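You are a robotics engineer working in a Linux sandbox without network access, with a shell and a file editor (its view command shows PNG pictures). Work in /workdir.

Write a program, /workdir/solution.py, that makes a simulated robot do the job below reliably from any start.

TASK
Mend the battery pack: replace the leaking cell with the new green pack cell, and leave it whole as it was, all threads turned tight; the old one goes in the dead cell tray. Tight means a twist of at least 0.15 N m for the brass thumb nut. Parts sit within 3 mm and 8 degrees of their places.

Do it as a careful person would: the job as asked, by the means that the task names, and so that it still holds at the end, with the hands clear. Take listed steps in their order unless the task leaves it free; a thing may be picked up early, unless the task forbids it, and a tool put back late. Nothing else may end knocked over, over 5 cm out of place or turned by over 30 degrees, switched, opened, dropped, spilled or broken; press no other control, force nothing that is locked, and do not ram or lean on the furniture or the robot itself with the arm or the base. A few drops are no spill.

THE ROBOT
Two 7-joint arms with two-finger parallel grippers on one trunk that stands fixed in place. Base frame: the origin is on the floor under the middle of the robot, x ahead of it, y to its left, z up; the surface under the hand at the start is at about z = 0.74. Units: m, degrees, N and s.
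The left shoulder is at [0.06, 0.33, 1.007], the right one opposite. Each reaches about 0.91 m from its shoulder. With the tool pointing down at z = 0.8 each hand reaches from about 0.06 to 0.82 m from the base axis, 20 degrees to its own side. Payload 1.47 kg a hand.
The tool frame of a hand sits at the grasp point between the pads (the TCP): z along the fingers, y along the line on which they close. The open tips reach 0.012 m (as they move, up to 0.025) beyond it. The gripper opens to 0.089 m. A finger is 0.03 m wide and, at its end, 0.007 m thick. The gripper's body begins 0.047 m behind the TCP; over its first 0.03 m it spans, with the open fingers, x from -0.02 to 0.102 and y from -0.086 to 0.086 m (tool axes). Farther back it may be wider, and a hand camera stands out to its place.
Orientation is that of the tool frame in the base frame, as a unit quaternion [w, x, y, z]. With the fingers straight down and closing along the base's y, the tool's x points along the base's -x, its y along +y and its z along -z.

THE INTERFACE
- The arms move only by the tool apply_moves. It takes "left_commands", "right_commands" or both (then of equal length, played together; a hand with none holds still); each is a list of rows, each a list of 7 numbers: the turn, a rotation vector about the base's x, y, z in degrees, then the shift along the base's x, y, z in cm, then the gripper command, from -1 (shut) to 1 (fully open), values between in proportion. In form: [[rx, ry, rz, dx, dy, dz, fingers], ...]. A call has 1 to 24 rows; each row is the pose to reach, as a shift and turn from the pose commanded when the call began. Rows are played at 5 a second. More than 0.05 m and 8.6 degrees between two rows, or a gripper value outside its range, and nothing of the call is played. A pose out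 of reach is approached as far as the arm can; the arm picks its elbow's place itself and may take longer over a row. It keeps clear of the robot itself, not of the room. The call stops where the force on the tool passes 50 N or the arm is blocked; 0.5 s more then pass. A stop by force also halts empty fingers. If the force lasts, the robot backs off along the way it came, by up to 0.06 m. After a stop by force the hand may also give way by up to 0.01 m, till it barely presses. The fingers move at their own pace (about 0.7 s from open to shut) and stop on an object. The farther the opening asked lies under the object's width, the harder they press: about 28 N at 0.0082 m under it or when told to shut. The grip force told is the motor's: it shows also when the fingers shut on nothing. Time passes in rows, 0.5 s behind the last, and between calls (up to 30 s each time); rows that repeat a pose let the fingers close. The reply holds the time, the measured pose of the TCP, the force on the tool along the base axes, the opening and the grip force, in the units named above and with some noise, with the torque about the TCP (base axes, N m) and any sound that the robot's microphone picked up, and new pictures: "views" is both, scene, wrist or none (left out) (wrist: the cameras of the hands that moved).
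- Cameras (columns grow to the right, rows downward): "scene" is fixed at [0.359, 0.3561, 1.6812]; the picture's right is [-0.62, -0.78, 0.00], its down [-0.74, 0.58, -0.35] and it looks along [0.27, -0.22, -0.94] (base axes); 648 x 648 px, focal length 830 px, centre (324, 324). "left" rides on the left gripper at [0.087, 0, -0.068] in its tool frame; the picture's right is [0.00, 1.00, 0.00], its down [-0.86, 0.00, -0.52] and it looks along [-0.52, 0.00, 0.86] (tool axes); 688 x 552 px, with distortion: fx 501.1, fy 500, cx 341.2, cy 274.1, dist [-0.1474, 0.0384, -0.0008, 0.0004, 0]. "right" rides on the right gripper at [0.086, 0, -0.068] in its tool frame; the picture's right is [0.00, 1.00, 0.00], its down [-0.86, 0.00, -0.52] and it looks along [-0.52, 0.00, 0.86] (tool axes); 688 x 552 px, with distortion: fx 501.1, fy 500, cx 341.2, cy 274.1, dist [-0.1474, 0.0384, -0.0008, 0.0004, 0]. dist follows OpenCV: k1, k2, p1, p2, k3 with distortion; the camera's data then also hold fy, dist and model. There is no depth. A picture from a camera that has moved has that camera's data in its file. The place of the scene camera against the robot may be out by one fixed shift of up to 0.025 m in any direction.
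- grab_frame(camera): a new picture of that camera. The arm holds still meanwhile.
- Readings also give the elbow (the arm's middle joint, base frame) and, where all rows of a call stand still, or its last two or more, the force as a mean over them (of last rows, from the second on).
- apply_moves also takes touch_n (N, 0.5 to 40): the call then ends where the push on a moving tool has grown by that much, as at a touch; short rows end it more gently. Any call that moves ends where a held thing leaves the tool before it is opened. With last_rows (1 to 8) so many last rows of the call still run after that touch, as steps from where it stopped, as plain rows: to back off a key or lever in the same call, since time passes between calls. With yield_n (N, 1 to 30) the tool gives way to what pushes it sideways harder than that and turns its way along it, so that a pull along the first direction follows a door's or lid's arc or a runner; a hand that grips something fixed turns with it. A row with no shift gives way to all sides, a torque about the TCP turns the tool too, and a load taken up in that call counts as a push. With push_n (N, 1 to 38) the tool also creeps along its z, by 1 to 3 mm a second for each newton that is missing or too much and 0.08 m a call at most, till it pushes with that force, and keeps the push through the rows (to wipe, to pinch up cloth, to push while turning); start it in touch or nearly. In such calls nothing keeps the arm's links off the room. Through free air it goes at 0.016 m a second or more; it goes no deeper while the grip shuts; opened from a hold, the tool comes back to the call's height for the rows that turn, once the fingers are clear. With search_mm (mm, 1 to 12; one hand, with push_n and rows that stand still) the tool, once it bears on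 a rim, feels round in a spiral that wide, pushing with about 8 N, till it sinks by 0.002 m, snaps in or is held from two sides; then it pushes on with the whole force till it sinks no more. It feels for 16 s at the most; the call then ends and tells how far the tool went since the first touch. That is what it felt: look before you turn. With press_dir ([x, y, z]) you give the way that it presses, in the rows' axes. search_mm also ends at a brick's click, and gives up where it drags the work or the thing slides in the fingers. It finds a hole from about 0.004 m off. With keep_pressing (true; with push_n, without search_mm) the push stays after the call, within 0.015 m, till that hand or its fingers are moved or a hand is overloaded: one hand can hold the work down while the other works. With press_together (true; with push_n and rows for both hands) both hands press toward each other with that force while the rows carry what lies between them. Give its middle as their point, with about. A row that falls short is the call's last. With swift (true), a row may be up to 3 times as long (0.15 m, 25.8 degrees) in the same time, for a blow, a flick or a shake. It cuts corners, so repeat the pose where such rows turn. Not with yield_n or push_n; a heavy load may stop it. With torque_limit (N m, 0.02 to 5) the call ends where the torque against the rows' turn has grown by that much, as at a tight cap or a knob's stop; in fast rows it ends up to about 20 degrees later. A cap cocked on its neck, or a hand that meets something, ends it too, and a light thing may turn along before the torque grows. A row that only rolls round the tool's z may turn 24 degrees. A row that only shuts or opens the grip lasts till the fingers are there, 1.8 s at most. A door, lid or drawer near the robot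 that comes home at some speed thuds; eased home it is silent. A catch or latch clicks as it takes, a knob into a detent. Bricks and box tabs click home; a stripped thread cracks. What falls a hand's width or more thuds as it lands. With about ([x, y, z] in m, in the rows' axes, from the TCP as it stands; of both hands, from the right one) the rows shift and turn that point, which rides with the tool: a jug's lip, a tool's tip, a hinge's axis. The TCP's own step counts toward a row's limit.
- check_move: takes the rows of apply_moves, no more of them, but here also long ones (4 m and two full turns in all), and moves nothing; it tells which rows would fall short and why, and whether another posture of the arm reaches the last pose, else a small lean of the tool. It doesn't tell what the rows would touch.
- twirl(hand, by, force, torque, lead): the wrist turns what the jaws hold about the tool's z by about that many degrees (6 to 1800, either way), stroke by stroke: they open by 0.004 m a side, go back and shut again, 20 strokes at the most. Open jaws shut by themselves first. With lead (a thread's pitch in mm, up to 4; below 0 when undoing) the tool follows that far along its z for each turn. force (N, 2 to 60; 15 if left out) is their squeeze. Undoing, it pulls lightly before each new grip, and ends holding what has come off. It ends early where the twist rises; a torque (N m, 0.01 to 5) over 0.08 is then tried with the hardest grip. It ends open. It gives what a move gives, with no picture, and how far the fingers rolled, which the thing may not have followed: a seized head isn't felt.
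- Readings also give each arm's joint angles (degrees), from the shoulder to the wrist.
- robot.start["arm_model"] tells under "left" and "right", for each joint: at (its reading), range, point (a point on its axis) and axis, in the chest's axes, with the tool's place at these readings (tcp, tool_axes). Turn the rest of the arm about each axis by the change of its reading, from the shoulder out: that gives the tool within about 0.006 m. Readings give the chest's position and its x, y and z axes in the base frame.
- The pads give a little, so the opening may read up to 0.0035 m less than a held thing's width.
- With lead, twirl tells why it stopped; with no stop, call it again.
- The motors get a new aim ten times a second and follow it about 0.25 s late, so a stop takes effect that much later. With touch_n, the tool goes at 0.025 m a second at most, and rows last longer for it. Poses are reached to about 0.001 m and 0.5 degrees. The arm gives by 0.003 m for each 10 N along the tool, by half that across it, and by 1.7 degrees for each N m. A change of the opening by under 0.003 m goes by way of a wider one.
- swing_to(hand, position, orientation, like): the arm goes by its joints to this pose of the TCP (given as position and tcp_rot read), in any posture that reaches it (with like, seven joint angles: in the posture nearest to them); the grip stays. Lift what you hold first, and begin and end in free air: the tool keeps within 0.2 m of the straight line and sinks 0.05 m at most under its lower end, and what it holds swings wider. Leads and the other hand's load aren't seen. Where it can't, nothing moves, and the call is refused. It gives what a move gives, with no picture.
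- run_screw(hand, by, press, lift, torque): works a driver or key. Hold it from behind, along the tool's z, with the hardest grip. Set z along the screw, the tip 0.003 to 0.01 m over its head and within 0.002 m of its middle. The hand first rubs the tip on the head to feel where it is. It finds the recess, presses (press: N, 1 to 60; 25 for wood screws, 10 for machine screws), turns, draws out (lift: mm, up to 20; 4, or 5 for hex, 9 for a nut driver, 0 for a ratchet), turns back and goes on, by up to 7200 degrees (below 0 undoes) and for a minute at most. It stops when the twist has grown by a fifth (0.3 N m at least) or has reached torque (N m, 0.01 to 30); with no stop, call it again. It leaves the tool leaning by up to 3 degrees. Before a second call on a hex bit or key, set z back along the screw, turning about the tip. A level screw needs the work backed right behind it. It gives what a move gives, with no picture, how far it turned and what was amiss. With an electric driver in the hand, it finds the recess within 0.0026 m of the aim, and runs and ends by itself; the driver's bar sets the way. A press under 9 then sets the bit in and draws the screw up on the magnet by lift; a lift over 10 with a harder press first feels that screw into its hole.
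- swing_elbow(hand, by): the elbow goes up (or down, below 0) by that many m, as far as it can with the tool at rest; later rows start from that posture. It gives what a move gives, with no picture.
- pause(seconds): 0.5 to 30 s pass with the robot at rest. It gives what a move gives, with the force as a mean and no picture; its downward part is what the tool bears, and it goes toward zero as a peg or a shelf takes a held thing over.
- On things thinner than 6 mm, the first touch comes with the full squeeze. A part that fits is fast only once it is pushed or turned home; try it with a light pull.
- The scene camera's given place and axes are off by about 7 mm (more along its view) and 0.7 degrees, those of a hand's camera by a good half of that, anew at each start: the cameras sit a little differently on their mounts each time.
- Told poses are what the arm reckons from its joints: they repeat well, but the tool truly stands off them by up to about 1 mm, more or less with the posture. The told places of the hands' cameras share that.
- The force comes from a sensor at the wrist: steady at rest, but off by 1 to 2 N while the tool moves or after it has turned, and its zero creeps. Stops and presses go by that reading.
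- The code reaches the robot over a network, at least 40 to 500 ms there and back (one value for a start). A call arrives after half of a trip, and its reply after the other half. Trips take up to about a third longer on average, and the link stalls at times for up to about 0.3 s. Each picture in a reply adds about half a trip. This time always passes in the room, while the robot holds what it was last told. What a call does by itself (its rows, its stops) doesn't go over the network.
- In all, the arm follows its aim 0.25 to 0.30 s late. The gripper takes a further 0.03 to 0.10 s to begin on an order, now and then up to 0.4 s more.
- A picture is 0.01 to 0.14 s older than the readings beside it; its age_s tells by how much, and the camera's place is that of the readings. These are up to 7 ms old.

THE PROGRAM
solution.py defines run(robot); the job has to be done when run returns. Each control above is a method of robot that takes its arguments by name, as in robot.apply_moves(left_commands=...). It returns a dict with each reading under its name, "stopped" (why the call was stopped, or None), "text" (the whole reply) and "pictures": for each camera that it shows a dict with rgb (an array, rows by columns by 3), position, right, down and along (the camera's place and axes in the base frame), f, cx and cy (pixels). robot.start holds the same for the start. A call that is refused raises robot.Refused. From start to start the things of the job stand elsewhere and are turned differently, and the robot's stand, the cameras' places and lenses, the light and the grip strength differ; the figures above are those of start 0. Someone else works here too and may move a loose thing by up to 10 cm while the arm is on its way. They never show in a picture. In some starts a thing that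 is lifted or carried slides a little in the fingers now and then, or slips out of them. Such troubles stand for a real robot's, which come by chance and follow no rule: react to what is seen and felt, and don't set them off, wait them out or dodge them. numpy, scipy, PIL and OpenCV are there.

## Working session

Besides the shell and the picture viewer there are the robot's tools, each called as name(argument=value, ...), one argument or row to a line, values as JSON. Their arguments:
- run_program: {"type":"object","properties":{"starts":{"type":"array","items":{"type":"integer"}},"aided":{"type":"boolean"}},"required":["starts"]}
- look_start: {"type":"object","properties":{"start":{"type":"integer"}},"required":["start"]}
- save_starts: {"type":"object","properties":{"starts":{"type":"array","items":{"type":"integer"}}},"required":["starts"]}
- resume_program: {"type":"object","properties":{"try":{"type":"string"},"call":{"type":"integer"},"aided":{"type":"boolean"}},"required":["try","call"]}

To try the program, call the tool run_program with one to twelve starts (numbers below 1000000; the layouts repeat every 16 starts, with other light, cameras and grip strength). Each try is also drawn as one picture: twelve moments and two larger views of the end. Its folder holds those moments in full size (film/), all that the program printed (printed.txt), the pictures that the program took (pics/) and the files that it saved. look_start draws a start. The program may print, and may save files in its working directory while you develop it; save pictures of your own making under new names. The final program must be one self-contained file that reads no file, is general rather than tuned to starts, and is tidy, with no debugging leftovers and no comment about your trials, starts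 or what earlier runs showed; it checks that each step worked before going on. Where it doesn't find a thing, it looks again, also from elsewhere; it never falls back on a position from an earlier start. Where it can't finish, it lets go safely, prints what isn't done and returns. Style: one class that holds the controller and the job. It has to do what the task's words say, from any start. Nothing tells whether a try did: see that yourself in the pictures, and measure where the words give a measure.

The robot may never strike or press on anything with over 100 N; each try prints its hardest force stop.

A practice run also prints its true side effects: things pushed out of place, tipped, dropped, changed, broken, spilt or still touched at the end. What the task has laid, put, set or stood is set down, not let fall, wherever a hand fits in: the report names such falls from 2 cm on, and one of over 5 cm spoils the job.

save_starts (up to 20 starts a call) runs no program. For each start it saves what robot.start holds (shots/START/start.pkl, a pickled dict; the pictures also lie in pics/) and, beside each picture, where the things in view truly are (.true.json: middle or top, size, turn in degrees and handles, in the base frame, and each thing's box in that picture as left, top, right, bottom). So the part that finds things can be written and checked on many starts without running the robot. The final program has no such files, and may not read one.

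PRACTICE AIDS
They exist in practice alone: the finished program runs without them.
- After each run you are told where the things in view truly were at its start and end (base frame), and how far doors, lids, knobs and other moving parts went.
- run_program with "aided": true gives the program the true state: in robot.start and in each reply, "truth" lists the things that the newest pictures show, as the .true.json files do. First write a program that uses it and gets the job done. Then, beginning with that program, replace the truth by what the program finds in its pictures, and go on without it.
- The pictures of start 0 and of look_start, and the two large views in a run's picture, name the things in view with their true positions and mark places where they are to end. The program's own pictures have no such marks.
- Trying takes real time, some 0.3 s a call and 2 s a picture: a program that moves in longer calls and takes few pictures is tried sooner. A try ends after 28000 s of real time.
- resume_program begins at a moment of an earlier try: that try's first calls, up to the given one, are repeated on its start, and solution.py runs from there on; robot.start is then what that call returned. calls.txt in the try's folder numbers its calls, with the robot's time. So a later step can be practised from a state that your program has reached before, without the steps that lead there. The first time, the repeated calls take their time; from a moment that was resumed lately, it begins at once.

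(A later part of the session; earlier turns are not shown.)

```bash
cd /workdir && cat src/f_job.py src/z_run.py
```

```text
    # Keeping track

    def look(self, thing, view=None):
        """Measures a loose thing anew; tells how far from its last place it now is."""
        before, view = thing.place, view or self.snap()
        fit = self.fit(self.group(thing), [view], thing.slack)
        if fit.support > 0.42:
            thing.place = fit.pose
        elif not self.find(thing, [view]):
            thing.lost = True
            raise RuntimeError(f'the {thing.name} is not where it was')
        return apart(before, thing.place)

    def search(self, thing):
        """Looks for a thing from over its last place, then from all the lookouts."""
        self.fingers(0.06)
        nearby = [] if thing.place is None else [
            partial(self.viewpoint, thing.place, height, yaws)
            for height, yaws in ((0.2, WORKING_YAWS[:9]), (0.25, WORKING_YAWS[9:]))]
        for lookout in nearby + [partial(raised, pose, 0) for pose in LOOKOUTS]:
            self.travel(lookout())
            if self.find(thing, [self.snap()]):
                return
        raise RuntimeError(f'the {thing.name} is nowhere to be seen')

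    def gauge(self, view):
        """Measures how the held thing sits in the fingers."""
        fit = self.fit([self.held], [view], IN_HAND)
        if fit.support > 0.4:
            self.held.place = inv(self.hand()) @ fit.pose

    def gap(self, part):
        """How far a part is above its place in the pack."""
        return (inv(self.base.place @ part.home) @ self.pose(part))[2, 3]

    def share(self, view, solid, mask):
        """How much of a solid's picture lies in the mask."""
        inside = self.covered(view, [solid]) & ~self.covered(view, view.fingers, 7)
        return (inside & mask).sum() / max(inside.sum(), 1)

    # Handling

    def reach_for(self, thing, fitting=False):
        """Brings the open fingers round a thing, following it if it has moved."""
        loose = self.base if thing.on == 'pack' else thing
        self.fingers(thing.opening + 0.01 * (loose is thing))
        grasp = self.grasp(thing, fitting)
        for _ in range(5):
            self.travel(raised(self.pose(thing) @ grasp, 0.065))
            moved = self.look(loose)
            if moved < 0.015:
                self.settle(raised(self.pose(thing) @ grasp, 0.065))
                touched = self.creep(self.pose(thing) @ grasp)
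                moved = self.look(loose)
                if moved < 0.003:
                    if touched:
                        raise RuntimeError(f'something is in the way of the {thing.name}')
                    self.settle(self.pose(thing) @ grasp)
                    return
                self.move(raised(self.hand(), 0.065))
            if moved > 0.015:
                grasp = self.grasp(thing, fitting)
        raise RuntimeError(f'the {thing.name} keeps moving')

    def grip(self, thing):
        self.fingers(0)
        if abs(self.reading['left_grip_width'] - thing.width) > 0.004:
            self.fingers(thing.opening)
            raise RuntimeError(f'the fingers missed the {thing.name}')

    def take(self, thing):
        """Notes that the gripped thing now goes with the hand, square between the fingers."""
        x, _, z, yaw, pitch, _ = figures(inv(self.hand()) @ self.pose(thing))
        thing.on, thing.place = 'hand', frame(x, 0, z, 180 * round(yaw / 180), pitch)
        self.held = thing

    def release(self, on):
        thing = self.held
        self.leave(thing, on)
        self.fingers(thing.opening)

    def pick_up(self, thing, fitting=False):
        self.reach_for(thing, fitting)
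        self.grip(thing)
        self.take(thing)
        self.move(raised(self.hand(), 0.03), step=0.01)

    def set_down(self, goal):
        """Lowers the held thing until it rests, with the hand at goal, and lets go."""
        thing = self.held
        self.travel(raised(goal, 0.035))
        self.approach(raised(goal, 0.008))
        if not self.feel(-0.018, 2.5):
            raise RuntimeError(f'the {thing.name} found nothing to rest on')
        self.release('table')
        self.move(raised(self.hand(), 0.04), step=0.015)

    def park(self):
        thing = self.held
        self.gauge(self.snap())
        goal = self.choose(*self.parking(thing))
        spot = figures(goal @ thing.place)[:4]
        self.set_down(goal)
        thing.place = frame(*spot)

    def hold_down(self, part):
        """Has the right hand press on the pack's floor, out of the way of the part's grasp."""
        def grasp():
            return self.pose(part) @ self.grasp(part)

        if self.right_hand and self.can_reach(left=grasp()):
            return
        self.let_up()
        self.travel(self.viewpoint(self.base.place, 0.2))
        self.look(self.base)
        for stance in self.stances()[self.attempt::4][:15]:
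            self.right_hand = obstacle(hand_solids(0), stance)
            if self.can_reach(left=grasp(), right=stance):
                break
        else:
            self.right_hand = None
            raise RuntimeError('the right hand cannot get at the pack')
        self.opening['right'] = 0
        behind = raised(stance @ frame(z=0.13), 0.03)
        for stop in (raised(behind, 0.1), behind, raised(stance @ frame(z=0.02), 0.03)):
            self.move(stop, 'right')
        if self.creep(raised(stance, 0.012), 'right') or not self.feel(-0.018, 3, 'right'):
            self.let_up()
            raise RuntimeError("the right hand missed the pack's floor")
        self.play([((0, 0, 0), (0, 0, 0))] * 6, 'right',
                  push_n=30, press_dir=[0, 0, -1], keep_pressing=True)

    def let_up(self):
        if self.right_hand:
            stance = self.right_hand.place
            behind = raised(stance @ frame(z=0.13), 0.04)
            self.move(raised(stance @ frame(z=0.01), 0.04), 'right', step=0.01)
            for stop in (behind, raised(behind, 0.1), RIGHT_REST):
                self.move(stop, 'right')
            self.right_hand = None

    def lift_off(self, part):
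        """Draws the gripped part up out of the pack."""
        start, load = self.hand(), self.load()
        self.take(part)
        if self.feel(0.02, 20) or self.load() - load > 2.5:
            self.creep(start)
            self.release('pack')
            raise RuntimeError(f'the {part.name} does not come off')
        self.move(raised(self.hand(), PACK_TOP + 0.012 - part.home[2, 3] - self.gap(part)), step=0.012)

    def seat(self, part):
        """Brings the held part down on its place in the pack and pushes it home."""
        slack = THREAD_LENGTH + 0.002 if part.colour == 'brass' else 0.002
        for nudge in ((0, 0), (0, 0), (0.0015, 0), (-0.0015, 0), (0, 0.0015), (0, -0.0015)):
            home = frame(*nudge) @ part.home

            def goal(rise):
                return raised(self.base.place @ home @ inv(part.place), rise)

            high, low = PACK_TOP + 0.012 - home[2, 3], part.entry + 0.003
            self.travel(goal(high))
            self.aim(part)
            self.settle(goal(high))
            if not self.creep(goal(low)):
                self.aim(part)
                self.settle(goal(low))
                self.feel(-low - 0.003 - part.force / 1500, part.force)
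                if self.gap(part) < slack:
                    return
            self.move(raised(self.hand(), high - self.gap(part)), step=0.008)
        raise RuntimeError(f'the {part.name} does not go into its place')

    def aim(self, part):
        """Measures the held part and, unless that hides it, the pack."""
        view = self.snap()
        self.gauge(view)
        if part is not self.cover:
            self.look(self.base, view)

    def touch_top(self, part, force):
        """Presses on a part with the shut fingertips; gives the height of its top over the due one."""
        top = part.home @ frame(z=max(solid[:, 2].max() for solid, _ in part.shape) + FINGERTIP)
        goal = frame(*(self.base.place @ top)[:3, 3], self.yaw(self.hand()))
        self.move(raised(goal, 0.012))
        self.fingers(0)
        if not self.feel(-0.02 - force / 1500, force):
            raise RuntimeError(f'the {part.name} is not to be felt')
        height = (self.hand() - goal)[2, 3]
        self.move(raised(goal, 0.02), step=0.01)
        return height

    def wind_up(self, nut, first, last):
        """Brings the open fingers round a nut at the first yaw, ready to turn to the last."""
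        self.reach_for(nut)
        yaw = self.yaw(self.hand())
        self.tuck([self.hand() @ frame(yaw=stop - yaw)
                   for stop in (*np.linspace(yaw, first, 20), *np.linspace(first, last, 20))])
        self.roll(first - yaw)

    def unscrew(self, nut):
        """Turns a nut off its stud and ends holding it."""
        low, high = self.sweep(nut)
        self.wind_up(nut, low, high)
        lead = (high - low) / 360 * THREAD_PITCH
        for stroke in range(int(2 * THREAD_LENGTH / lead)):
            self.grip(nut)
            rise = min(lead, THREAD_LENGTH - self.gap(nut))
            self.roll(high - low, rise, 18 if stroke else 12)
            nut.place = raised(nut.place, rise)
            if self.gap(nut) > THREAD_LENGTH - 1e-5:
                load = self.load()
                if not self.feel(0.004, 2) and self.load() - load < 1:
                    nut.place = raised(nut.place, 0.004)
                    return
                self.settle(raised(self.hand(), (self.pose(nut) - self.hand())[2, 3] + nut.grip))
            self.fingers(nut.opening)
            self.roll(low - self.yaw(self.hand()))
        raise RuntimeError('the thumb nut does not come loose')

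    def screw(self, nut):
        """Turns a nut on its stud down until it is tight."""
        low, high = self.sweep(nut)
        stroke = min(high - low, 180)
        first = (low + high + stroke) / 2
        self.wind_up(nut, first, first - stroke)
        for _ in range(int(1.6 * THREAD_LENGTH / THREAD_PITCH * 360 / stroke)):
            reply = self.call('twirl', hand='left', by=stroke, force=60, torque=TIGHT,
                              lead=THREAD_PITCH * 1000)
            self.opening['left'] = self.reading['left_grip_width']
            if 'torque asked' in (reply['stopped'] or ''):
                break
            self.roll(first - self.yaw(self.hand()))
        else:
            raise RuntimeError('the thumb nut does not get tight')
        self.fingers(nut.opening)
        self.look(self.base)
        nut.place = raised(nut.home, self.touch_top(nut, nut.force))
        if abs(self.gap(nut)) > 0.0015:
            raise RuntimeError('the thumb nut is stuck above the cover')

    def slide(self, shift):
        """Slides the closed pack over the table by its handle."""
        goal = frame(*shift) @ self.base.place
        self.reach_for(self.cover)
        self.grip(self.cover)
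        self.move(frame(*(goal - self.base.place)[:2, 3]) @ self.hand(), step=0.004)
        self.base.place, self.drawn = goal, self.drawn + shift
        self.fingers(self.cover.opening)
        self.move(raised(self.hand(), 0.065))
        self.look(self.base)

    # The steps of the job

    def survey(self):
        """Maps the table, finds the things and learns how the camera sits on the hand."""
        self.move(RIGHT_REST, 'right')
        lookouts = [frame(0.02 * np.sin(2 * self.attempt), -0.01 * self.attempt) @ pose for pose in LOOKOUTS]
        self.move(raised(self.hand(), max(1.06 - self.hand()[2, 3], 0)))
        self.move(frame(0.42, 0.26, 1.1, self.yaw(self.hand()) - self.reading['left_joint angles'][6] / 15))
        x, y, z, w = Rotation.from_matrix(lookouts[0][:3, :3] @ TOOL_TO_HAND).as_quat()
        self.call('swing_to', hand='left', position=lookouts[0][:3, 3].tolist(),
                  orientation=[float(w), float(x), float(y), float(z)], like=LEFT_POSTURE)
        self.fingers(FULL_OPENING)
        views = []
        for lookout in lookouts:
            self.move(lookout)
            views.append(self.snap())
        self.balance(views)
        self.base.on, self.base.place = 'table', frame(z=-1)
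        self.carve(views)
        if not self.find(self.base, views, 0.4):
            raise RuntimeError('the pack is nowhere to be seen')
        self.carve(views)
        near = []
        for yaws in np.array_split(WORKING_YAWS, 3):
            self.travel(self.viewpoint(self.base.place, 0.17, [yaws[len(yaws) // 2]]))
            near.append(self.snap())
        self.calibrate(near, views)
        self.travel(raised(self.pose(self.cover) @ self.grasp(self.cover), 0.05))
        self.table += self.touch_top(self.cover, 2.5)
        self.base.place[2, 3] = self.table
        self.calibrate(near, views)
        self.carve(views + near)
        for thing in (self.tray, self.new_cell):
            if not self.find(thing, views + near):
                self.search(thing)
        self.carve(views + near)

    def calibrate(self, near, far):
        """Fits the pack's place and the camera's mount to several views at once."""
        for views in (near, near + far):
            fit = self.fit(self.group(self.base), views, STANDING, mount_slack=ON_MOUNT)
            self.base.place = fit.pose
        if fit.support < 0.6:
            self.mount = np.eye(4)
            raise RuntimeError('the views of the pack do not agree')

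    def draw_near(self):
        """Slides the pack a little toward the shoulder if the arm barely reaches a nut."""
        shifts = np.array([shift for shift in product(np.arange(-6, 7) * 0.005, repeat=2)
                           if norm(self.drawn + shift) < 0.034])
        places = np.array([frame(*shift) @ self.base.place for shift in shifts])
        reach = np.min([self.reach(places @ nut.home @ frame(z=nut.grip + 0.02)) for nut in self.nuts], 0)
        room = self.clearance(self.field(self.others(self.group(self.base))), places,
                              lattice([BASE['shape'][0][0]]))
        best = shifts[np.argmax(np.minimum(reach, 0.015) + np.minimum(room, 0.004) - 0.1 * norm(shifts, axis=1))]
        if best.any():
            self.slide(best)

    def push_back(self):
        if self.drawn.any():
            self.slide(-self.drawn)

    def remove(self, part):
        """Takes a part out of the pack and ends holding it."""
        if part.clipped:
            self.hold_down(part)
        if part.colour == 'brass':
            self.unscrew(part)
        else:
            self.reach_for(part)
            self.grip(part)
        self.lift_off(part)

    def take_off(self, part):
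        if part.on == 'pack':
            self.remove(part)
            self.park()

    def inspect_cells(self):
        """Finds which cell leaks and which way round each one lies, by its red band."""
        self.fingers(0.06)
        self.travel(self.viewpoint(self.base.place, 0.14 + 0.01 * self.attempt))
        view = self.snap()
        self.look(self.base, view)
        (body, _), (band, _) = CELL['shape']
        slots = []
        for y in SLOTS:
            homes = [frame(0, y, 0.012, yaw) for yaw in (0, 180)]
            red = [self.share(view, placed(self.base.place @ home, band), self.tinted(view, 'red'))
                   for home in homes]
            home = homes[np.argmax(red)]
            green = self.share(view, placed(self.base.place @ home, body), self.tinted(view, 'green'))
            slots.append((green, abs(red[0] - red[1]), home))
        slots.sort(key=lambda slot: slot[0])
        if slots[0][0] > slots[1][0] / 2 or slots[0][1] < 0.1:
            raise RuntimeError('the leaking cell cannot be told from the others')
        for cell, (_, _, home) in zip((self.old_cell, *self.good_cells), slots):
            cell.on, cell.home, cell.place = 'pack', home, home
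        self.new_cell.home = self.old_cell.home

    def discard(self, cell):
        """Lays the cell in the tray."""
        if cell.on == 'pack':
            self.remove(cell)
        elif not self.in_tray(cell):
            self.pick_up(cell)
        self.let_up()
        if self.held:
            self.travel(self.viewpoint(self.tray.place, 0.15))
            self.look(self.tray)
            poses = np.array([
                self.tray.place @ frame(x, 0, TRAY_FLOOR + CELL_RADIUS + 0.033 * np.sin(np.radians(abs(pitch))), yaw, pitch, roll)
                @ frame(z=-CELL_RADIUS) @ inv(cell.place)
                for x, yaw, pitch, roll in product((0, -0.014, 0.014), (0, 180), (0, -10, 10, -18, 18), (0, -8, 8))])
            field = self.field(self.others([cell, self.tray]))
            self.set_down(self.choose(poses, self.merit(field, poses, self.body(cell.opening))))
            if not self.in_tray(cell):
                cell.lost = True
                raise RuntimeError('the leaking cell is not in the tray')

    def in_tray(self, cell):
        self.fingers(0.06)
        self.travel(self.viewpoint(self.tray.place, 0.15))
        view = self.snap()
        self.look(self.tray, view)
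        floor = placed(self.tray.place, TRAY['shape'][1][0])
        return self.share(view, floor, self.tinted(view, cell.colour)) > 0.05

    def put_on(self, part):
        """Fits a part into the pack; one that sits wrong from an earlier attempt comes off first."""
        self.take_off(part)
        self.let_up()
        if part is self.cover:
            self.travel(self.viewpoint(self.base.place, 0.14))
            self.look(self.base)
        self.pick_up(part, fitting=True)
        if part.colour == 'brass':
            yaw = np.mean(self.sweep(part)) + figures(part.place)[3] - figures(self.base.place)[3]
            part.home = frame(*part.home[:3, 3], yaw)
        self.seat(part)
        self.release('pack')
        if part.colour == 'brass':
            part.place = raised(part.home, self.gap(part))
            self.screw(part)
        else:
            part.place = part.home
            if abs(self.touch_top(part, part.force)) > 0.0015:
                raise RuntimeError(f'the {part.name} does not sit in its place')

    def withdraw(self):
        self.let_up()
        self.move(raised(self.hand(), max(self.table + 0.2 - self.hand()[2, 3], 0)))

    def recover(self):
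        """Frees the left hand and finds again whatever has gone missing."""
        if not self.held and self.opening['left'] == 0:
            self.fingers(self.reading['left_grip_width'] + 0.005)
        self.move(raised(self.hand(), max(self.table + 0.15 - self.hand()[2, 3], 0)), step=0.01)
        self.let_up()
        if self.held:
            self.park()
        for thing in self.things:
            if thing.lost:
                self.search(thing)

    def steps(self):
        layers = [*self.nuts, self.cover, self.board, *self.bars]
        return [
            ('look the table over', self.survey),
            ('draw the pack near', self.draw_near),
            *[(f'take off the {part.name}', partial(self.take_off, part)) for part in layers],
            ('find the leaking cell', self.inspect_cells),
            ('put the leaking cell in the tray', partial(self.discard, self.old_cell)),
            *[(f'fit the {part.name}', partial(self.put_on, part))
              for part in (self.new_cell, *layers[::-1])],
            ('tighten the first thumb nut again', partial(self.screw, self.nuts[1])),
            ('push the pack back', self.push_back),
            ('draw the hands back', self.withdraw)]

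    def persist(self, label, step):
        """Runs a step until it works, six times at the most; tells whether it did."""
        for self.attempt in range(6):
            try:
                if self.attempt:
                    self.recover()
                step()
                return True
            except (RuntimeError, self.robot.Refused) as trouble:
                print(f'Trying to {label}: {trouble}')
        return False

    def mend(self):
        steps = self.steps()
        while steps and self.persist(*steps[0]):
            steps.pop(0)
        if steps:
            self.persist('let go', self.give_up)
            print('Not done:', ', '.join(label for label, _ in steps))
        else:
            print('The pack is mended.')

    def give_up(self):
        for thing in self.things:
            thing.lost = False
        self.recover()
        self.withdraw()
def run(robot):
    PackMender(robot).mend()
```

```bash
cd /workdir && cat build.py dev/devclass.py dev/tail_all.py dev/lg.sh dev/show.py dev/off.py dev/err.py dev/sub.py; ls runs/ | tail -20; ls dev tmp | head -100
```

```text
"""build.py [tail]: joins src/*.py into solution.py; with a tail, the dev class and that tail's run()."""
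import sys, glob
parts = [open(f).read() for f in sorted(glob.glob('/workdir/src/[a-y]_*.py'))]
text = '\n'.join(p.rstrip('\n') + '\n' for p in parts)
open('/workdir/dev/core.py', 'w').write(text)
if len(sys.argv) > 1:
    if sys.argv[1] != 'core':
        text += '\n\n' + open('/workdir/dev/devclass.py').read() + '\n\n' + open(f'/workdir/dev/tail_{sys.argv[1]}.py').read()
        open('/workdir/solution.py', 'w').write(text)
else:
    open('/workdir/solution.py', 'w').write(text + '\n\n' + open('/workdir/src/z_run.py').read())
compile(text, 'solution.py', 'exec')
print(len(text.split('\n')), 'lines')
import pickle, time, traceback, os, sys, zlib


def fmt(pose):
    f = figures(pose)
    return f'[{f[0]:.4f} {f[1]:.4f} {f[2]:.4f} | {f[3]:.1f} {f[4]:.1f} {f[5]:.1f}]'


class Dev(PackMender):
    def __init__(self, robot):
        if 'arm_model' not in robot.start:
            robot.start['arm_model'] = {'left': None}
            robot.start.setdefault('chest position', [0, 0, 1.0071])
        super().__init__(robot)
        self.log = open('log.txt', 'w', buffering=1)
        self.calls = 0
        self.shots = 0
        self.cpu = time.process_time()

    def say(self, *words):
        print(*words, file=self.log)

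    def who(self):
        names, f = [], sys._getframe(2)
        while f and len(names) < 5:
            if f.f_code.co_name not in ('call', 'play', '<genexpr>', '<listcomp>', 'run', 'snap', 'fit', 'persist', 'mend', 'wrapped', '<module>', '_run_code', '_run_module_as_main'):
                names.append(f.f_code.co_name)
            f = f.f_back
        return '<'.join(names[:4])

    def call(self, control, **arguments):
        spent = time.process_time() - self.cpu
        try:
            reply = super().call(control, **arguments)
        except self.robot.Refused as error:
            self.say('REFUSED', control, error)
            raise
        self.cpu = time.process_time()
        self.calls += 1
        side = 'right' if 'right_commands' in arguments and 'left_commands' not in arguments else 'left'
        opts = {k: (len(v) if 'commands' in k else v) for k, v in arguments.items()}
        r = self.reading
        if control == 'check_move':
            self.say(f'{self.calls} check', reply['text'][:300].replace('\n', ' | '))
        elif control != 'grab_frame':
            self.say(f"{self.calls} t={r['time_s']} {self.who()} {control if control != 'apply_moves' else ''}{list(opts.values())} {side[0]}{fmt(self.hand(side))} F{r[side + '_force']} T{r[side + '_torque'][2]} w{r[side + '_grip_width']}"
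                     + (f' sw{self.elbows([self.hand()])[0][0]:.0f}' if side == 'left' else '') + ' j' + ','.join(f'{a:.0f}' for a in r[side + '_joint angles']) + (f' cpu{spent:.1f}' if spent > 1 else '')
                     + (f" HEARD {reply['heard']}" if reply.get('heard') else '') + (f" STOP {reply['stopped'][:(30 if 'asked' in reply['stopped'] else 200)]}" if reply.get('stopped') else ''))
        return reply

    def snap(self):
        view = super().snap()
        self.shots += 1
        view.number = self.shots
        meta = {k: v for k, v in vars(view).items() if k not in ('rgb', 'mixes')}
        meta.update(truth=self.reading.get('truth'), hand=self.hand(), call=self.calls, state=self.state(small=True))
        os.makedirs('v', exist_ok=True)
        pickle.dump(meta, open(f'v/{self.shots:03d}.pkl', 'wb'))
        cv2.imwrite(f'v/{self.shots:03d}.png', view.rgb[..., ::-1].astype(np.uint8))
        self.say(f'{self.calls} VIEW {self.shots} {self.who()}')
        return view

    def fit(self, things, views, slack, *args, **options):
        before = self.pose(things[0]) if things[0].on else None
        result = super().fit(things, views, slack, *args, **options)
        self.say(f"   fit {things[0].name}({things[0].on}) v{[v.number for v in views]} {fmt(result.pose)} sup {result.support:.2f} seen {result.seen:.2f}",
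                 '' if before is None else 'd ' + fmt(inv(before) @ result.pose))
        return result

    def state(self, small=False):
        skip = ('robot', 'log', 'cpu', 'reading', 'calls', 'shots') + (('room', 'ground', 'views') if small else ())
        return zlib.compress(pickle.dumps({k: v for k, v in vars(self).items() if k not in skip}))

    def persist(self, label, step):
        self.number = getattr(self, 'number', -1) + 1
        if self.number < self.first:
            return True
        if self.number > self.last:
            raise SystemExit
        self.say(f'== STEP {self.number} {label} call {self.calls} t={self.reading["time_s"]}')
        open(f'state{self.number:02d}_{self.calls}.bin', 'wb').write(self.state())

        def wrapped():
            try:
                step()
            except RuntimeError as error:
                self.say('TROUBLE', error)
                raise
        return super().persist(label, wrapped)

    def recover(self):
        try:
            super().recover()
        except RuntimeError as error:
            self.say('TROUBLE in recover', error)
            raise

    def carve(self, views):
        super().carve(views)
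        self.say(f'   wall {self.wall:.3f} ground {self.ground.sum() * MAP_CELL ** 2:.3f}')

    def touch_top(self, part, force):
        height = super().touch_top(part, force)
        self.say(f'   top of {part.name}: {height * 1000:.2f} mm')
        return height

    def release(self, on):
        if on == 'pack':
            self.say(f'   gap of {self.held.name}: {self.gap(self.held) * 1000:.2f} mm')
        super().release(on)

    def share(self, *args):
        share = super().share(*args)
        self.say(f'   share {share:.2f}')
        return share

    def calibrate(self, near, far):
        super().calibrate(near, far)
        self.say('   mount', fmt(self.mount), 'table', self.table)

    def choose(self, poses, merits):
        pose = super().choose(poses, merits)
        self.say('   chose', fmt(pose), np.sort(merits)[::-1][:4].round(4))
        return pose


def go(robot, last=99, resume=None):
    d = Dev(robot)
    d.first, d.last = 0, last
    if resume:
        vars(d).update(pickle.loads(zlib.decompress(open(resume, 'rb').read())))
        name = os.path.basename(resume)
        d.first, d.last, d.number, d.calls = int(name[5:7]), last, -1, int(name[8:-4])
    try:
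        d.mend()
    except SystemExit:
        pass
    except Exception:
        d.say(traceback.format_exc()); print(traceback.format_exc())
    d.say('== END', d.reading['time_s'], 'cpu', time.process_time())
def run(robot):
    go(robot)
#!/bin/bash
# lg.sh run from to : compact log between two call numbers
awk -v a=$2 -v b=$3 '{ if ($1 ~ /^[0-9]+$/) n=$1; if (n>=a && n<=b) print }' /workdir/runs/$1/log.txt | grep -v "check time\|every row is in reach" | sed -E 's/ T[-0-9.e]+ / /; s/<go//; s/ t=[0-9.]+//; s/stopped in row ([0-9]+) \((left|right) hand\):?/r\1/; s/(\.[0-9]{4})[0-9]+/\1/g' | cut -c1-${4:-170}
import sys; sys.path.insert(0,'/workdir/dev')
from off import *
f=sys.argv[1]; sc=float(sys.argv[2]); cols=int(sys.argv[3])
ims=[]
for n in map(int,sys.argv[4:]):
    v=load('runs/'+f,abs(n)); m=mender(0,v); im=draw(m,v) if n>0 else np.clip(v.rgb*m.white,0,255).astype(np.uint8).copy()
    cv2.putText(im,str(abs(n)),(5,30),0,1,(255,255,0),2); ims.append(im)
sheet(ims,cols,sc)
import sys, glob, pickle, zlib, os, subprocess
subprocess.run([sys.executable, '/workdir/build.py', 'core'], stdout=subprocess.DEVNULL)
sys.path.insert(0, '/workdir/dev')
from core import *
np.set_printoptions(precision=4, suppress=True, linewidth=170)
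def fmt(pose):
    f = figures(pose)
    return f'[{f[0]:.4f} {f[1]:.4f} {f[2]:.4f} | {f[3]:.1f} {f[4]:.1f} {f[5]:.1f}]'
def load(folder, n):
    v = SimpleNamespace(**pickle.load(open(f'{folder}/v/{n:03d}.pkl', 'rb')))
    v.rgb = cv2.imread(f'{folder}/v/{n:03d}.png')[..., ::-1].astype(np.float32); v.mixes = {}
    return v
def mender(start=0, view=None):
    s = pickle.load(open(f'/workdir/shots/{start % 16}/start.pkl', 'rb'))
    m = PackMender(SimpleNamespace(start=s))
    if view is not None:
        vars(m).update(pickle.loads(zlib.decompress(view.state)))
        m.hand = lambda side='left': view.hand
    return m
def draw(m, view, things=None, colour=(255, 0, 255)):
    im = np.clip(view.rgb * m.white, 0, 255).astype(np.uint8).copy()
    for solid, c in m.solids(m.things if things is None else things):
        if c:
            for p in m.project(view, m.outline(view, solid)[0]):
                x, y = np.round(p).astype(int)
                if 0 <= x < im.shape[1] and 0 <= y < im.shape[0]: im[y, x] = colour
    return im
def sheet(ims, cols, scale=1.0, name='v'):
    ims = [cv2.resize(i if i.ndim == 3 else np.dstack([i] * 3), None, fx=scale, fy=scale, interpolation=cv2.INTER_AREA) for i in ims]
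    h, w = max(i.shape[0] for i in ims), max(i.shape[1] for i in ims)
    W = np.zeros((h * -(-len(ims) // cols), w * cols, 3), np.uint8)
    for k, i in enumerate(ims):
        W[k // cols * h:k // cols * h + i.shape[0], k % cols * w:k % cols * w + i.shape[1]] = i
    cv2.imwrite(f'/workdir/tmp/{name}.png', W[..., ::-1])
def mapimg(m, heights=None, label=''):
    h = m.room if heights is None else heights
    im = cv2.applyColorMap(np.clip(h / 0.25 * 255, 0, 255).astype(np.uint8), cv2.COLORMAP_TURBO)[..., ::-1].copy()
    im[m.ground & (h == 0)] = 200
    im[h >= 1] = 0
    im = im[::-1, ::-1].copy()
    cv2.putText(im, str(label), (5, 20), 0, 0.7, (255, 255, 255), 2)
    return im
"""err.py run [regex]: error of the logged fits against the truth (thing axes, mm)."""
import sys,re,pickle,numpy as np
run=sys.argv[1]; pat=sys.argv[2] if len(sys.argv)>2 else ''
N={'pack':('battery pack base',0.036),'cover':('battery pack cover',0.033),'thumb nut':('brass thumb nut',0.0076),'board':('protection board',0.0103),'clamp bar':('cell clamp bar',0.005),'new cell':('green pack cell',0.0092),'leaking cell':('leaking cell',0.0092),'dead cell tray':('dead cell tray',0.0125)}
out=[]
for line in open(f'/workdir/runs/{run}/log.txt'):
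    g=re.search(r'fit (.*)\((\w+)\) v\[(\d+)\] \[([-\d. ]+)\|([-\d. ]+)\] sup ([\d.]+)',line)
    if not g or not re.search(pat,line) or float(g[6])<0.3: continue
    v=pickle.load(open(f'/workdir/runs/{run}/v/{int(g[3]):03d}.pkl','rb'))
    p=np.array(list(map(float,g[4].split()))); yaw=float(g[5].split()[0]); name,h=N[g[1]]
    c=[t for t in v['truth'] or [] if t['name']==name and 'centre' in t]
    if not c: continue
    t=min(c,key=lambda t:np.linalg.norm(np.array(t['centre'])[:2]-p[:2])); e=(p+[0,0,h]-t['centre'])*1000
    a=np.radians(yaw); ex,ey=e[0]*np.cos(a)+e[1]*np.sin(a),-e[0]*np.sin(a)+e[1]*np.cos(a)
    out.append(f"v{g[3]} {g[1][:5]}{g[2][0]} {ex:.1f},{ey:.1f},{e[2]:.1f},{(yaw-t['yaw']+90)%180-90:.0f}° s{g[6]}")
print(' | '.join(out))
def sub(p, *pairs):
    p='/workdir/src/'+p if not p.startswith('/') else p
    s=open(p).read()
    for a,b in pairs:
        assert s.count(a)==1, (p,a,s.count(a))
        s=s.replace(a,b)
    open(p,'w').write(s)
019_start0
020_start0
021_start0
021_start1
021_start10
021_start11
021_start2
021_start3
021_start4
021_start5
021_start6
021_start7
021_start8
021_start9
022_start0
022_start3
023_start0
023_start10
023_start3
023_start6
dev:
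base.py
core.py
devclass.py
err.py
fk.py
geo1.py
geo2.py
geo3.py
lg.sh
mask1.py
mont.py
off.py
show.py
sub.py
tail_all.py
tail_survey.py
vis.py

tmp:
all.png
e1.py
geo1.pkl
geo2.pkl
scenes0.png
scenes1.png
scenes2.png
scenes3.png
t1.py
t2.py
t3.py
t4.py
t5.py
t6.py
t7.py
v.png
```

View /workdir/start0/pics/000_scene.png

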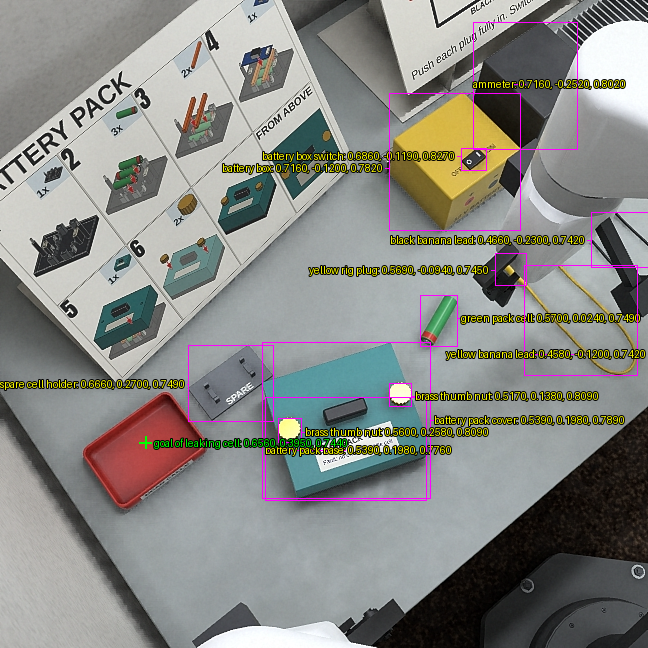

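```bash
cd /workdir && for s in 0 3 6 10; do echo "--- $s"; grep -n "== STEP\|TROUBLE\|== END" runs/023_start$s/log.txt | cut -c1-130 | head -50; done; ls runs/023_start6
```

```text
--- 0
1:== STEP 0 look the table over call 0 t=0.0
104:== STEP 1 draw the pack near call 44 t=73.2
105:== STEP 2 take off the thumb nut call 44 t=73.2
169:== STEP 3 take off the thumb nut call 102 t=192.9
243:== STEP 4 take off the cover call 170 t=323.0
275:== STEP 5 take off the board call 196 t=359.8
312:== STEP 6 take off the clamp bar call 225 t=404.3
349:== STEP 7 take off the clamp bar call 255 t=448.3
381:== STEP 8 find the leaking cell call 280 t=483.7
396:== STEP 9 put the leaking cell in the tray call 284 t=488.4
413:TROUBLE the pack is not where it was
454:TROUBLE the pack is not where it was
494:TROUBLE the pack is not where it was
538:TROUBLE the pack is not where it was
583:TROUBLE the pack is not where it was
620:TROUBLE the pack is not where it was
621:== STEP 10 let go call 437 t=741.8
629:== END 758.0 cpu 43.604014518
--- 3
1:== STEP 0 look the table over call 0 t=0.0
104:== STEP 1 draw the pack near call 40 t=68.4
124:== STEP 2 take off the thumb nut call 55 t=90.8
186:TROUBLE the thumb nut slipped out of the fingers
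198:== STEP 3 take off the thumb nut call 118 t=216.1
286:== STEP 4 take off the cover call 200 t=364.1
316:== STEP 5 take off the board call 224 t=401.1
361:== STEP 6 take off the clamp bar call 261 t=458.7
395:== STEP 7 take off the clamp bar call 288 t=496.1
425:== STEP 8 find the leaking cell call 311 t=530.0
440:== STEP 9 put the leaking cell in the tray call 315 t=536.4
485:== STEP 10 fit the new cell call 351 t=590.5
500:TROUBLE the new cell is not where it was
518:TROUBLE the new cell is not where it was
559:== STEP 11 fit the clamp bar call 399 t=667.1
599:== STEP 12 fit the clamp bar call 429 t=717.3
633:== STEP 13 fit the board call 453 t=753.5
671:== STEP 14 fit the cover call 481 t=796.6
740:TROUBLE the cover does not go into its place
801:== STEP 15 fit the thumb nut call 579 t=952.0
875:TROUBLE the pack is not where it was
1082:TROUBLE the pack is not where it was
1178:== STEP 16 fit the thumb nut call 900 t=1638.4
1283:TROUBLE the thumb nut does not get tight
1302:TROUBLE the fingers missed the thumb nut
1319:TROUBLE the fingers missed the thumb nut
1332:TROUBLE the fingers missed the thumb nut
1346:TROUBLE the fingers missed the thumb nut
1359:TROUBLE the fingers missed the thumb nut
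1360:== STEP 17 let go call 1045 t=1870.6
1363:== END 1873.8 cpu 74.989801301
--- 6
1:== STEP 0 look the table over call 0 t=0.0
100:== STEP 1 draw the pack near call 44 t=87.5
101:== STEP 2 take off the thumb nut call 44 t=87.5
178:== STEP 3 take off the thumb nut call 115 t=245.0
250:== STEP 4 take off the cover call 181 t=387.6
280:== STEP 5 take off the board call 205 t=430.9
322:== STEP 6 take off the clamp bar call 239 t=493.2
355:== STEP 7 take off the clamp bar call 265 t=534.8
390:== STEP 8 find the leaking cell call 293 t=582.9
407:== STEP 9 put the leaking cell in the tray call 299 t=591.9
461:== STEP 10 fit the new cell call 344 t=674.0
495:== STEP 11 fit the clamp bar call 368 t=719.1
509:TROUBLE the clamp bar is not where it was
558:== STEP 12 fit the clamp bar call 415 t=806.1
596:== STEP 13 fit the board call 443 t=853.7
635:== STEP 14 fit the cover call 472 t=903.9
682:== STEP 15 fit the thumb nut call 508 t=967.3
823:== STEP 16 fit the thumb nut call 615 t=1240.0
958:TROUBLE the pack is not where it was
1203:== STEP 17 tighten the first thumb nut again call 915 t=1963.2
1228:== STEP 18 push the pack back call 934 t=2004.8
1229:== STEP 19 draw the hands back call 934 t=2004.8
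1231:== END 2006.5 cpu 63.77422848
--- 10
1:== STEP 0 look the table over call 0 t=0.0
106:== STEP 1 draw the pack near call 40 t=74.5
107:== STEP 2 take off the thumb nut call 40 t=74.5
181:== STEP 3 take off the thumb nut call 108 t=218.6
246:== STEP 4 take off the cover call 167 t=343.4
264:TROUBLE the cover slipped out of the fingers
318:== STEP 5 take off the board call 206 t=402.2
326:TROUBLE the pack is not where it was
352:TROUBLE in recover the pack is nowhere to be seen
379:TROUBLE in recover the pack is nowhere to be seen
406:TROUBLE in recover the pack is nowhere to be seen
433:TROUBLE in recover the pack is nowhere to be seen
460:TROUBLE in recover the pack is nowhere to be seen
461:== STEP 6 let go call 337 t=600.5
464:== END 603.0 cpu 39.629137447
calls.txt
film
film.png
log.txt
pics
printed.txt
solution.py
state00_0.bin
state01_44.bin
state02_44.bin
state03_115.bin
state04_181.bin
state05_205.bin
state06_239.bin
state07_265.bin
state08_293.bin
state09_299.bin
state10_344.bin
state11_368.bin
state12_415.bin
state13_443.bin
state14_472.bin
state15_508.bin
state16_615.bin
state17_915.bin
state18_934.bin
state19_934.bin
v
```

```bash
cd /workdir && dev/lg.sh 023_start3 96 118 190; echo; dev/lg.sh 023_start10 170 190 190; ls runs/023_start3/v | head -40 | tr '\n' ' '
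```

```text
96 fingers<unscrew<remove<take_off [2] l[0.5867 0.1266 0.8351 | -30.0 -0.1 0.1] F[-0.3, 0.1, 0.0] w0.0364 sw59 j77,61,-77,100,62,74,135
97 roll<unscrew<remove<take_off [12] l[0.5868 0.1265 0.8351 | 59.6 -0.3 0.1] F[0.6, 0.4, 0.1] w0.0364 sw20 j54,33,-38,103,24,53,-115
98 fingers<grip<unscrew<remove [2] l[0.5866 0.1265 0.8352 | 59.8 -0.3 0.1] F[0.1, 0.3, 0.4] w0.0236 sw20 j54,33,-39,103,24,53,-115
99 roll<unscrew<remove<take_off [15] l[0.5869 0.1257 0.8353 | -29.8 -0.2 0.1] F[0.5, -0.3, -0.1] w0.0236 sw59 j78,61,-77,100,62,74,135
100 load<unscrew<remove<take_off pause[0.5] l[0.5869 0.1261 0.8353 | -29.9 -0.2 0.1] F[0.6, 0.2, -0.3] w0.0236 sw59 j78,61,-77,100,62,74,135
101 feel<unscrew<remove<take_off [4, 2] l[0.5868 0.1261 0.8390 | -29.9 -0.2 0.1] F[0.0, -0.6, -0.4] w0.0236 sw59 j78,60,-78,100,62,74,135
102 load<unscrew<remove<take_off pause[0.5] l[0.5868 0.1262 0.8389 | -29.9 -0.2 0.1] F[-0.3, -0.3, -0.5] w0.0236 sw59 j78,60,-78,100,62,74,135
103 load<lift_off<remove<take_off pause[0.5] l[0.5868 0.1261 0.8389 | -29.9 -0.2 0.1] F[-0.1, -0.1, -0.5] w0.0236 sw59 j78,60,-78,100,62,74,135
104 feel<lift_off<remove<take_off [17, 20] l[0.5870 0.1268 0.8593 | -29.9 -0.2 0.1] F[-0.1, 0.2, -0.2] w0.0236 sw59 j78,59,-79,99,60,76,136
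105 load<lift_off<remove<take_off pause[0.5] l[0.5870 0.1268 0.8591 | -29.9 -0.2 0.1] F[-0.2, 0.2, -0.5] w0.0236 sw59 j78,59,-79,99,60,76,136
106 move<lift_off<remove<take_off [2] l[0.5867 0.1270 0.8623 | -29.9 -0.2 0.1] F[-0.3, -0.1, -0.2] w0.0236 sw59 j78,59,-79,99,60,76,136
107 VIEW 16 park<take_off
   fit thumb nut(hand) v[16] [0.5861 0.1272 0.8339 | -29.9 -0.8 0.1] sup 0.76 seen 0.59 d [-0.0003 -0.0002 -0.0010 | 0.0 -0.8 0.0]
   chose [0.7207 0.1700 0.7688 | -120.0 0.6 -0.0] [0.0358 0.0357 0.0354 0.0353]
109 move<travel<set_down<park [2] l[0.5873 0.1261 0.8904 | -29.9 -0.2 0.1] F[0.1, 0.1, -0.3] w0.0236 sw58 j78,56,-81,97,57,79,137
110 tuck<move<travel<set_down swing_elbow['left', 0.0640] l[0.5871 0.1260 0.8902 | -29.9 -0.2 0.1] F[0.1, 0.4, -0.4] w0.0236 sw34 j70,38,-62,99,37,65,148
111 move<travel<set_down<park [14] l[0.6896 0.1611 0.8903 | -98.9 0.7 -0.5] F[0.2, 1.6, 0.6] w0.0 sw30 j40,48,-41,70,30,73,81 STOP r12 the held thing left the tool; the commanded pose is now
TROUBLE the thumb nut slipped out of the fingers
112 fingers<recover<recover [2] l[0.6892 0.1599 0.8899 | -99.0 0.6 -0.4] F[0.0, 0.4, 1.1] w0.004 sw30 j40,48,-41,70,30,73,81
113 move<recover<recover [2] l[0.6892 0.1599 0.8910 | -99.0 0.6 -0.4] F[-0.2, 0.7, 1.2] w0.004 sw30 j40,48,-41,70,30,73,81
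114 fingers<search<recover<recover [2] l[0.6892 0.1599 0.8910 | -99.0 0.6 -0.4] F[-0.1, 0.6, 1.1] w0.0596 sw30 j40,48,-41,70,30,73,81
115 tuck<move<travel<search swing_elbow['left', -0.0175] l[0.6891 0.1598 0.8906 | -99.0 0.5 -0.3] F[-0.2, 0.8, 0.9] w0.0596 sw41 j46,53,-54,69,41,77,77
116 move<travel<search<recover [24] l[0.6806 0.1470 0.9318 | 94.6 0.2 -0.3] F[0.2, 0.2, 0.9] w0.0596 sw19 j35,41,-29,70,19,74,-79
117 move<travel<search<recover [6] l[0.6798 0.1458 0.9402 | 60.1 0.3 0.2] F[-0.2, 0.2, 0.4] w0.0596 sw14 j30,40,-22,68,14,76,-110
118 VIEW 17 search<recover<recover
   fit thumb nut(None) v[17] [0.6078 0.2501 0.7405 | 106.9 0.0 0.0] sup 0.65 seen 1.00 
   fit thumb nut(None) v[17] [0.6078 0.2501 0.7405 | -163.1 0.0 0.0] sup 0.65 seen 1.00 
   fit thumb nut(None) v[17] [0.6078 0.2501 0.7405 | -73.1 0.0 0.0] sup 0.65 seen 1.00 
   fit thumb nut(None) v[17] [0.6078 0.2501 0.7405 | 16.9 0.0 0.0] sup 0.65 seen 1.00 
== STEP 3 take off the thumb nut call 118

170 tuck<move<travel<reach_for swing_elbow['left', -0.0114] l[0.4911 0.2717 0.8510 | -74.9 0.5 -0.3] F[0.4, 0.0, -0.3] w0.0355 sw18 j85,18,-79,132,24,47,95
171 move<travel<reach_for<remove [7] l[0.6302 0.2082 0.8941 | -106.5 -0.1 -0.2] F[-0.1, -0.2, -0.4] w0.0355 sw28 j52,36,-51,94,30,65,67
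172 VIEW 17 look<reach_for<remove<take_off
   fit pack(table) v[17] [0.6279 0.2063 0.7406 | -104.3 0.0 0.0] sup 0.82 seen 0.80 d [0.0026 -0.0020 0.0000 | 1.9 0.0 0.0]
173 move<settle<reach_for<remove [2] l[0.6278 0.2062 0.8957 | -104.1 -0.2 0.4] F[0.2, 0.1, -0.1] w0.0355 sw29 j54,36,-53,95,32,65,68
174 move<creep<reach_for<remove [15, 2.5] l[0.6283 0.2065 0.8302 | -104.2 0.5 -0.2] F[0.2, 0.0, 0.1] w0.0355 sw30 j52,41,-49,98,35,58,66
175 VIEW 18 look<reach_for<remove<take_off
   fit pack(table) v[18] [0.6277 0.2060 0.7406 | -104.4 0.0 0.0] sup 0.66 seen 0.71 d [0.0004 -0.0001 0.0000 | -0.1 0.0 0.0]
176 move<settle<reach_for<remove [2] l[0.6279 0.2054 0.8303 | -104.2 -0.3 -0.2] F[0.0, 0.1, -0.1] w0.0355 sw30 j51,41,-48,98,35,58,66
177 fingers<grip<remove<take_off [2] l[0.6279 0.2055 0.8302 | -104.2 -0.3 -0.2] F[0.2, 0.1, 0.1] w0.016 sw30 j51,41,-48,98,35,58,66
178 load<lift_off<remove<take_off pause[0.5] l[0.6279 0.2055 0.8302 | -104.2 -0.3 -0.2] F[-0.1, 0.3, 0.4] w0.016 sw30 j51,41,-48,98,35,58,66
179 feel<lift_off<remove<take_off [17, 20] l[0.6272 0.2062 0.8497 | -104.2 -0.3 -0.2] F[0.0, -0.1, -1.3] w0.016 sw29 j52,39,-50,97,34,60,67
180 load<lift_off<remove<take_off pause[0.5] l[0.6272 0.2063 0.8496 | -104.2 -0.3 -0.2] F[0.0, -0.1, -1.3] w0.016 sw29 j52,39,-50,97,34,60,67
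181 move<lift_off<remove<take_off [6] l[0.6273 0.2060 0.9085 | -104.2 -0.3 -0.2] F[0.0, -0.2, -0.2] w0.0 sw29 j54,35,-53,93,30,67,69 STOP r6 the held thing left the tool; the commanded pose 
TROUBLE the cover slipped out of the fingers
182 fingers<recover<recover [2] l[0.6273 0.2059 0.9085 | -104.2 -0.3 -0.2] F[0.2, -0.2, -0.1] w0.0041 sw29 j54,35,-53,93,30,67,69
183 move<recover<recover [2] l[0.6273 0.2059 0.9085 | -104.2 -0.3 -0.2] F[0.2, -0.1, -0.1] w0.0041 sw29 j54,35,-53,93,30,67,69
184 fingers<search<recover<recover [2] l[0.6273 0.2059 0.9085 | -104.2 -0.3 -0.2] F[0.1, -0.1, -0.1] w0.0597 sw29 j54,35,-53,93,30,67,69
185 move<travel<search<recover [12] l[0.6468 0.2066 0.9404 | -179.8 0.1 -0.2] F[-0.1, -0.4, -0.4] w0.0597 sw21 j42,32,-39,85,21,70,-0
186 VIEW 19 search<recover<recover
   fit cover(None) v[19] [0.6034 0.2027 0.7406 | 75.5 0.0 0.0] sup 0.19 seen 0.85 
   fit cover(None) v[19] [0.6163 0.2079 0.7406 | 165.6 0.0 0.0] sup 0.20 seen 0.93 
   fit cover(None) v[19] [0.6030 0.2018 0.7406 | -104.3 0.0 0.0] sup 0.25 seen 0.91 
   fit cover(None) v[19] [0.6161 0.2069 0.7406 | -14.5 0.0 0.0] sup 0.20 seen 0.93 
187 move<travel<search<recover [4] l[0.6634 0.2160 0.9904 | -165.3 -0.0 0.1] F[0.0, -0.3, -0.2] w0.0597 sw24 j38,34,-41,74,22,80,13
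188 VIEW 20 search<recover<recover
   fit cover(None) v[20] [0.6085 0.1969 0.7406 | 75.6 0.0 0.0] sup 0.19 seen 0.90 
   fit cover(None) v[20] [0.6119 0.1915 0.7406 | 165.4 0.0 0.0] sup 0.19 seen 0.97 
   fit cover(None) v[20] [0.6088 0.1976 0.7406 | -104.2 0.0 0.0] sup 0.23 seen 0.96 
   fit cover(None) v[20] [0.6117 0.1912 0.7406 | -14.6 0.0 0.0] sup 0.17 seen 0.96 
189 tuck<move<travel<search swing_elbow['left', -0.0119] l[0.6634 0.2160 0.9906 | -165.3 -0.0 0.1] F[-0.1, -0.3, -0.3] w0.0597 sw31 j44,38,-51,73,29,82,10
190 move<travel<search<recover [7] l[0.6201 0.0802 1.0699 | -180.0 21.8 0.2] F[0.1, 0.1, -0.3] w0.0597 sw21 j80,21,-63,93,13,57,17
001.pkl 001.png 002.pkl 002.png 003.pkl 003.png 004.pkl 004.png 005.pkl 005.png 006.pkl 006.png 007.pkl 007.png 008.pkl 008.png 009.pkl 009.png 010.pkl 010.png 011.pkl 011.png 012.pkl 012.png 013.pkl 013.png 014.pkl 014.png 015.pkl 015.png 016.pkl 016.png 017.pkl 017.png 018.pkl 018.png 019.pkl 019.png 020.pkl 020.png 
```

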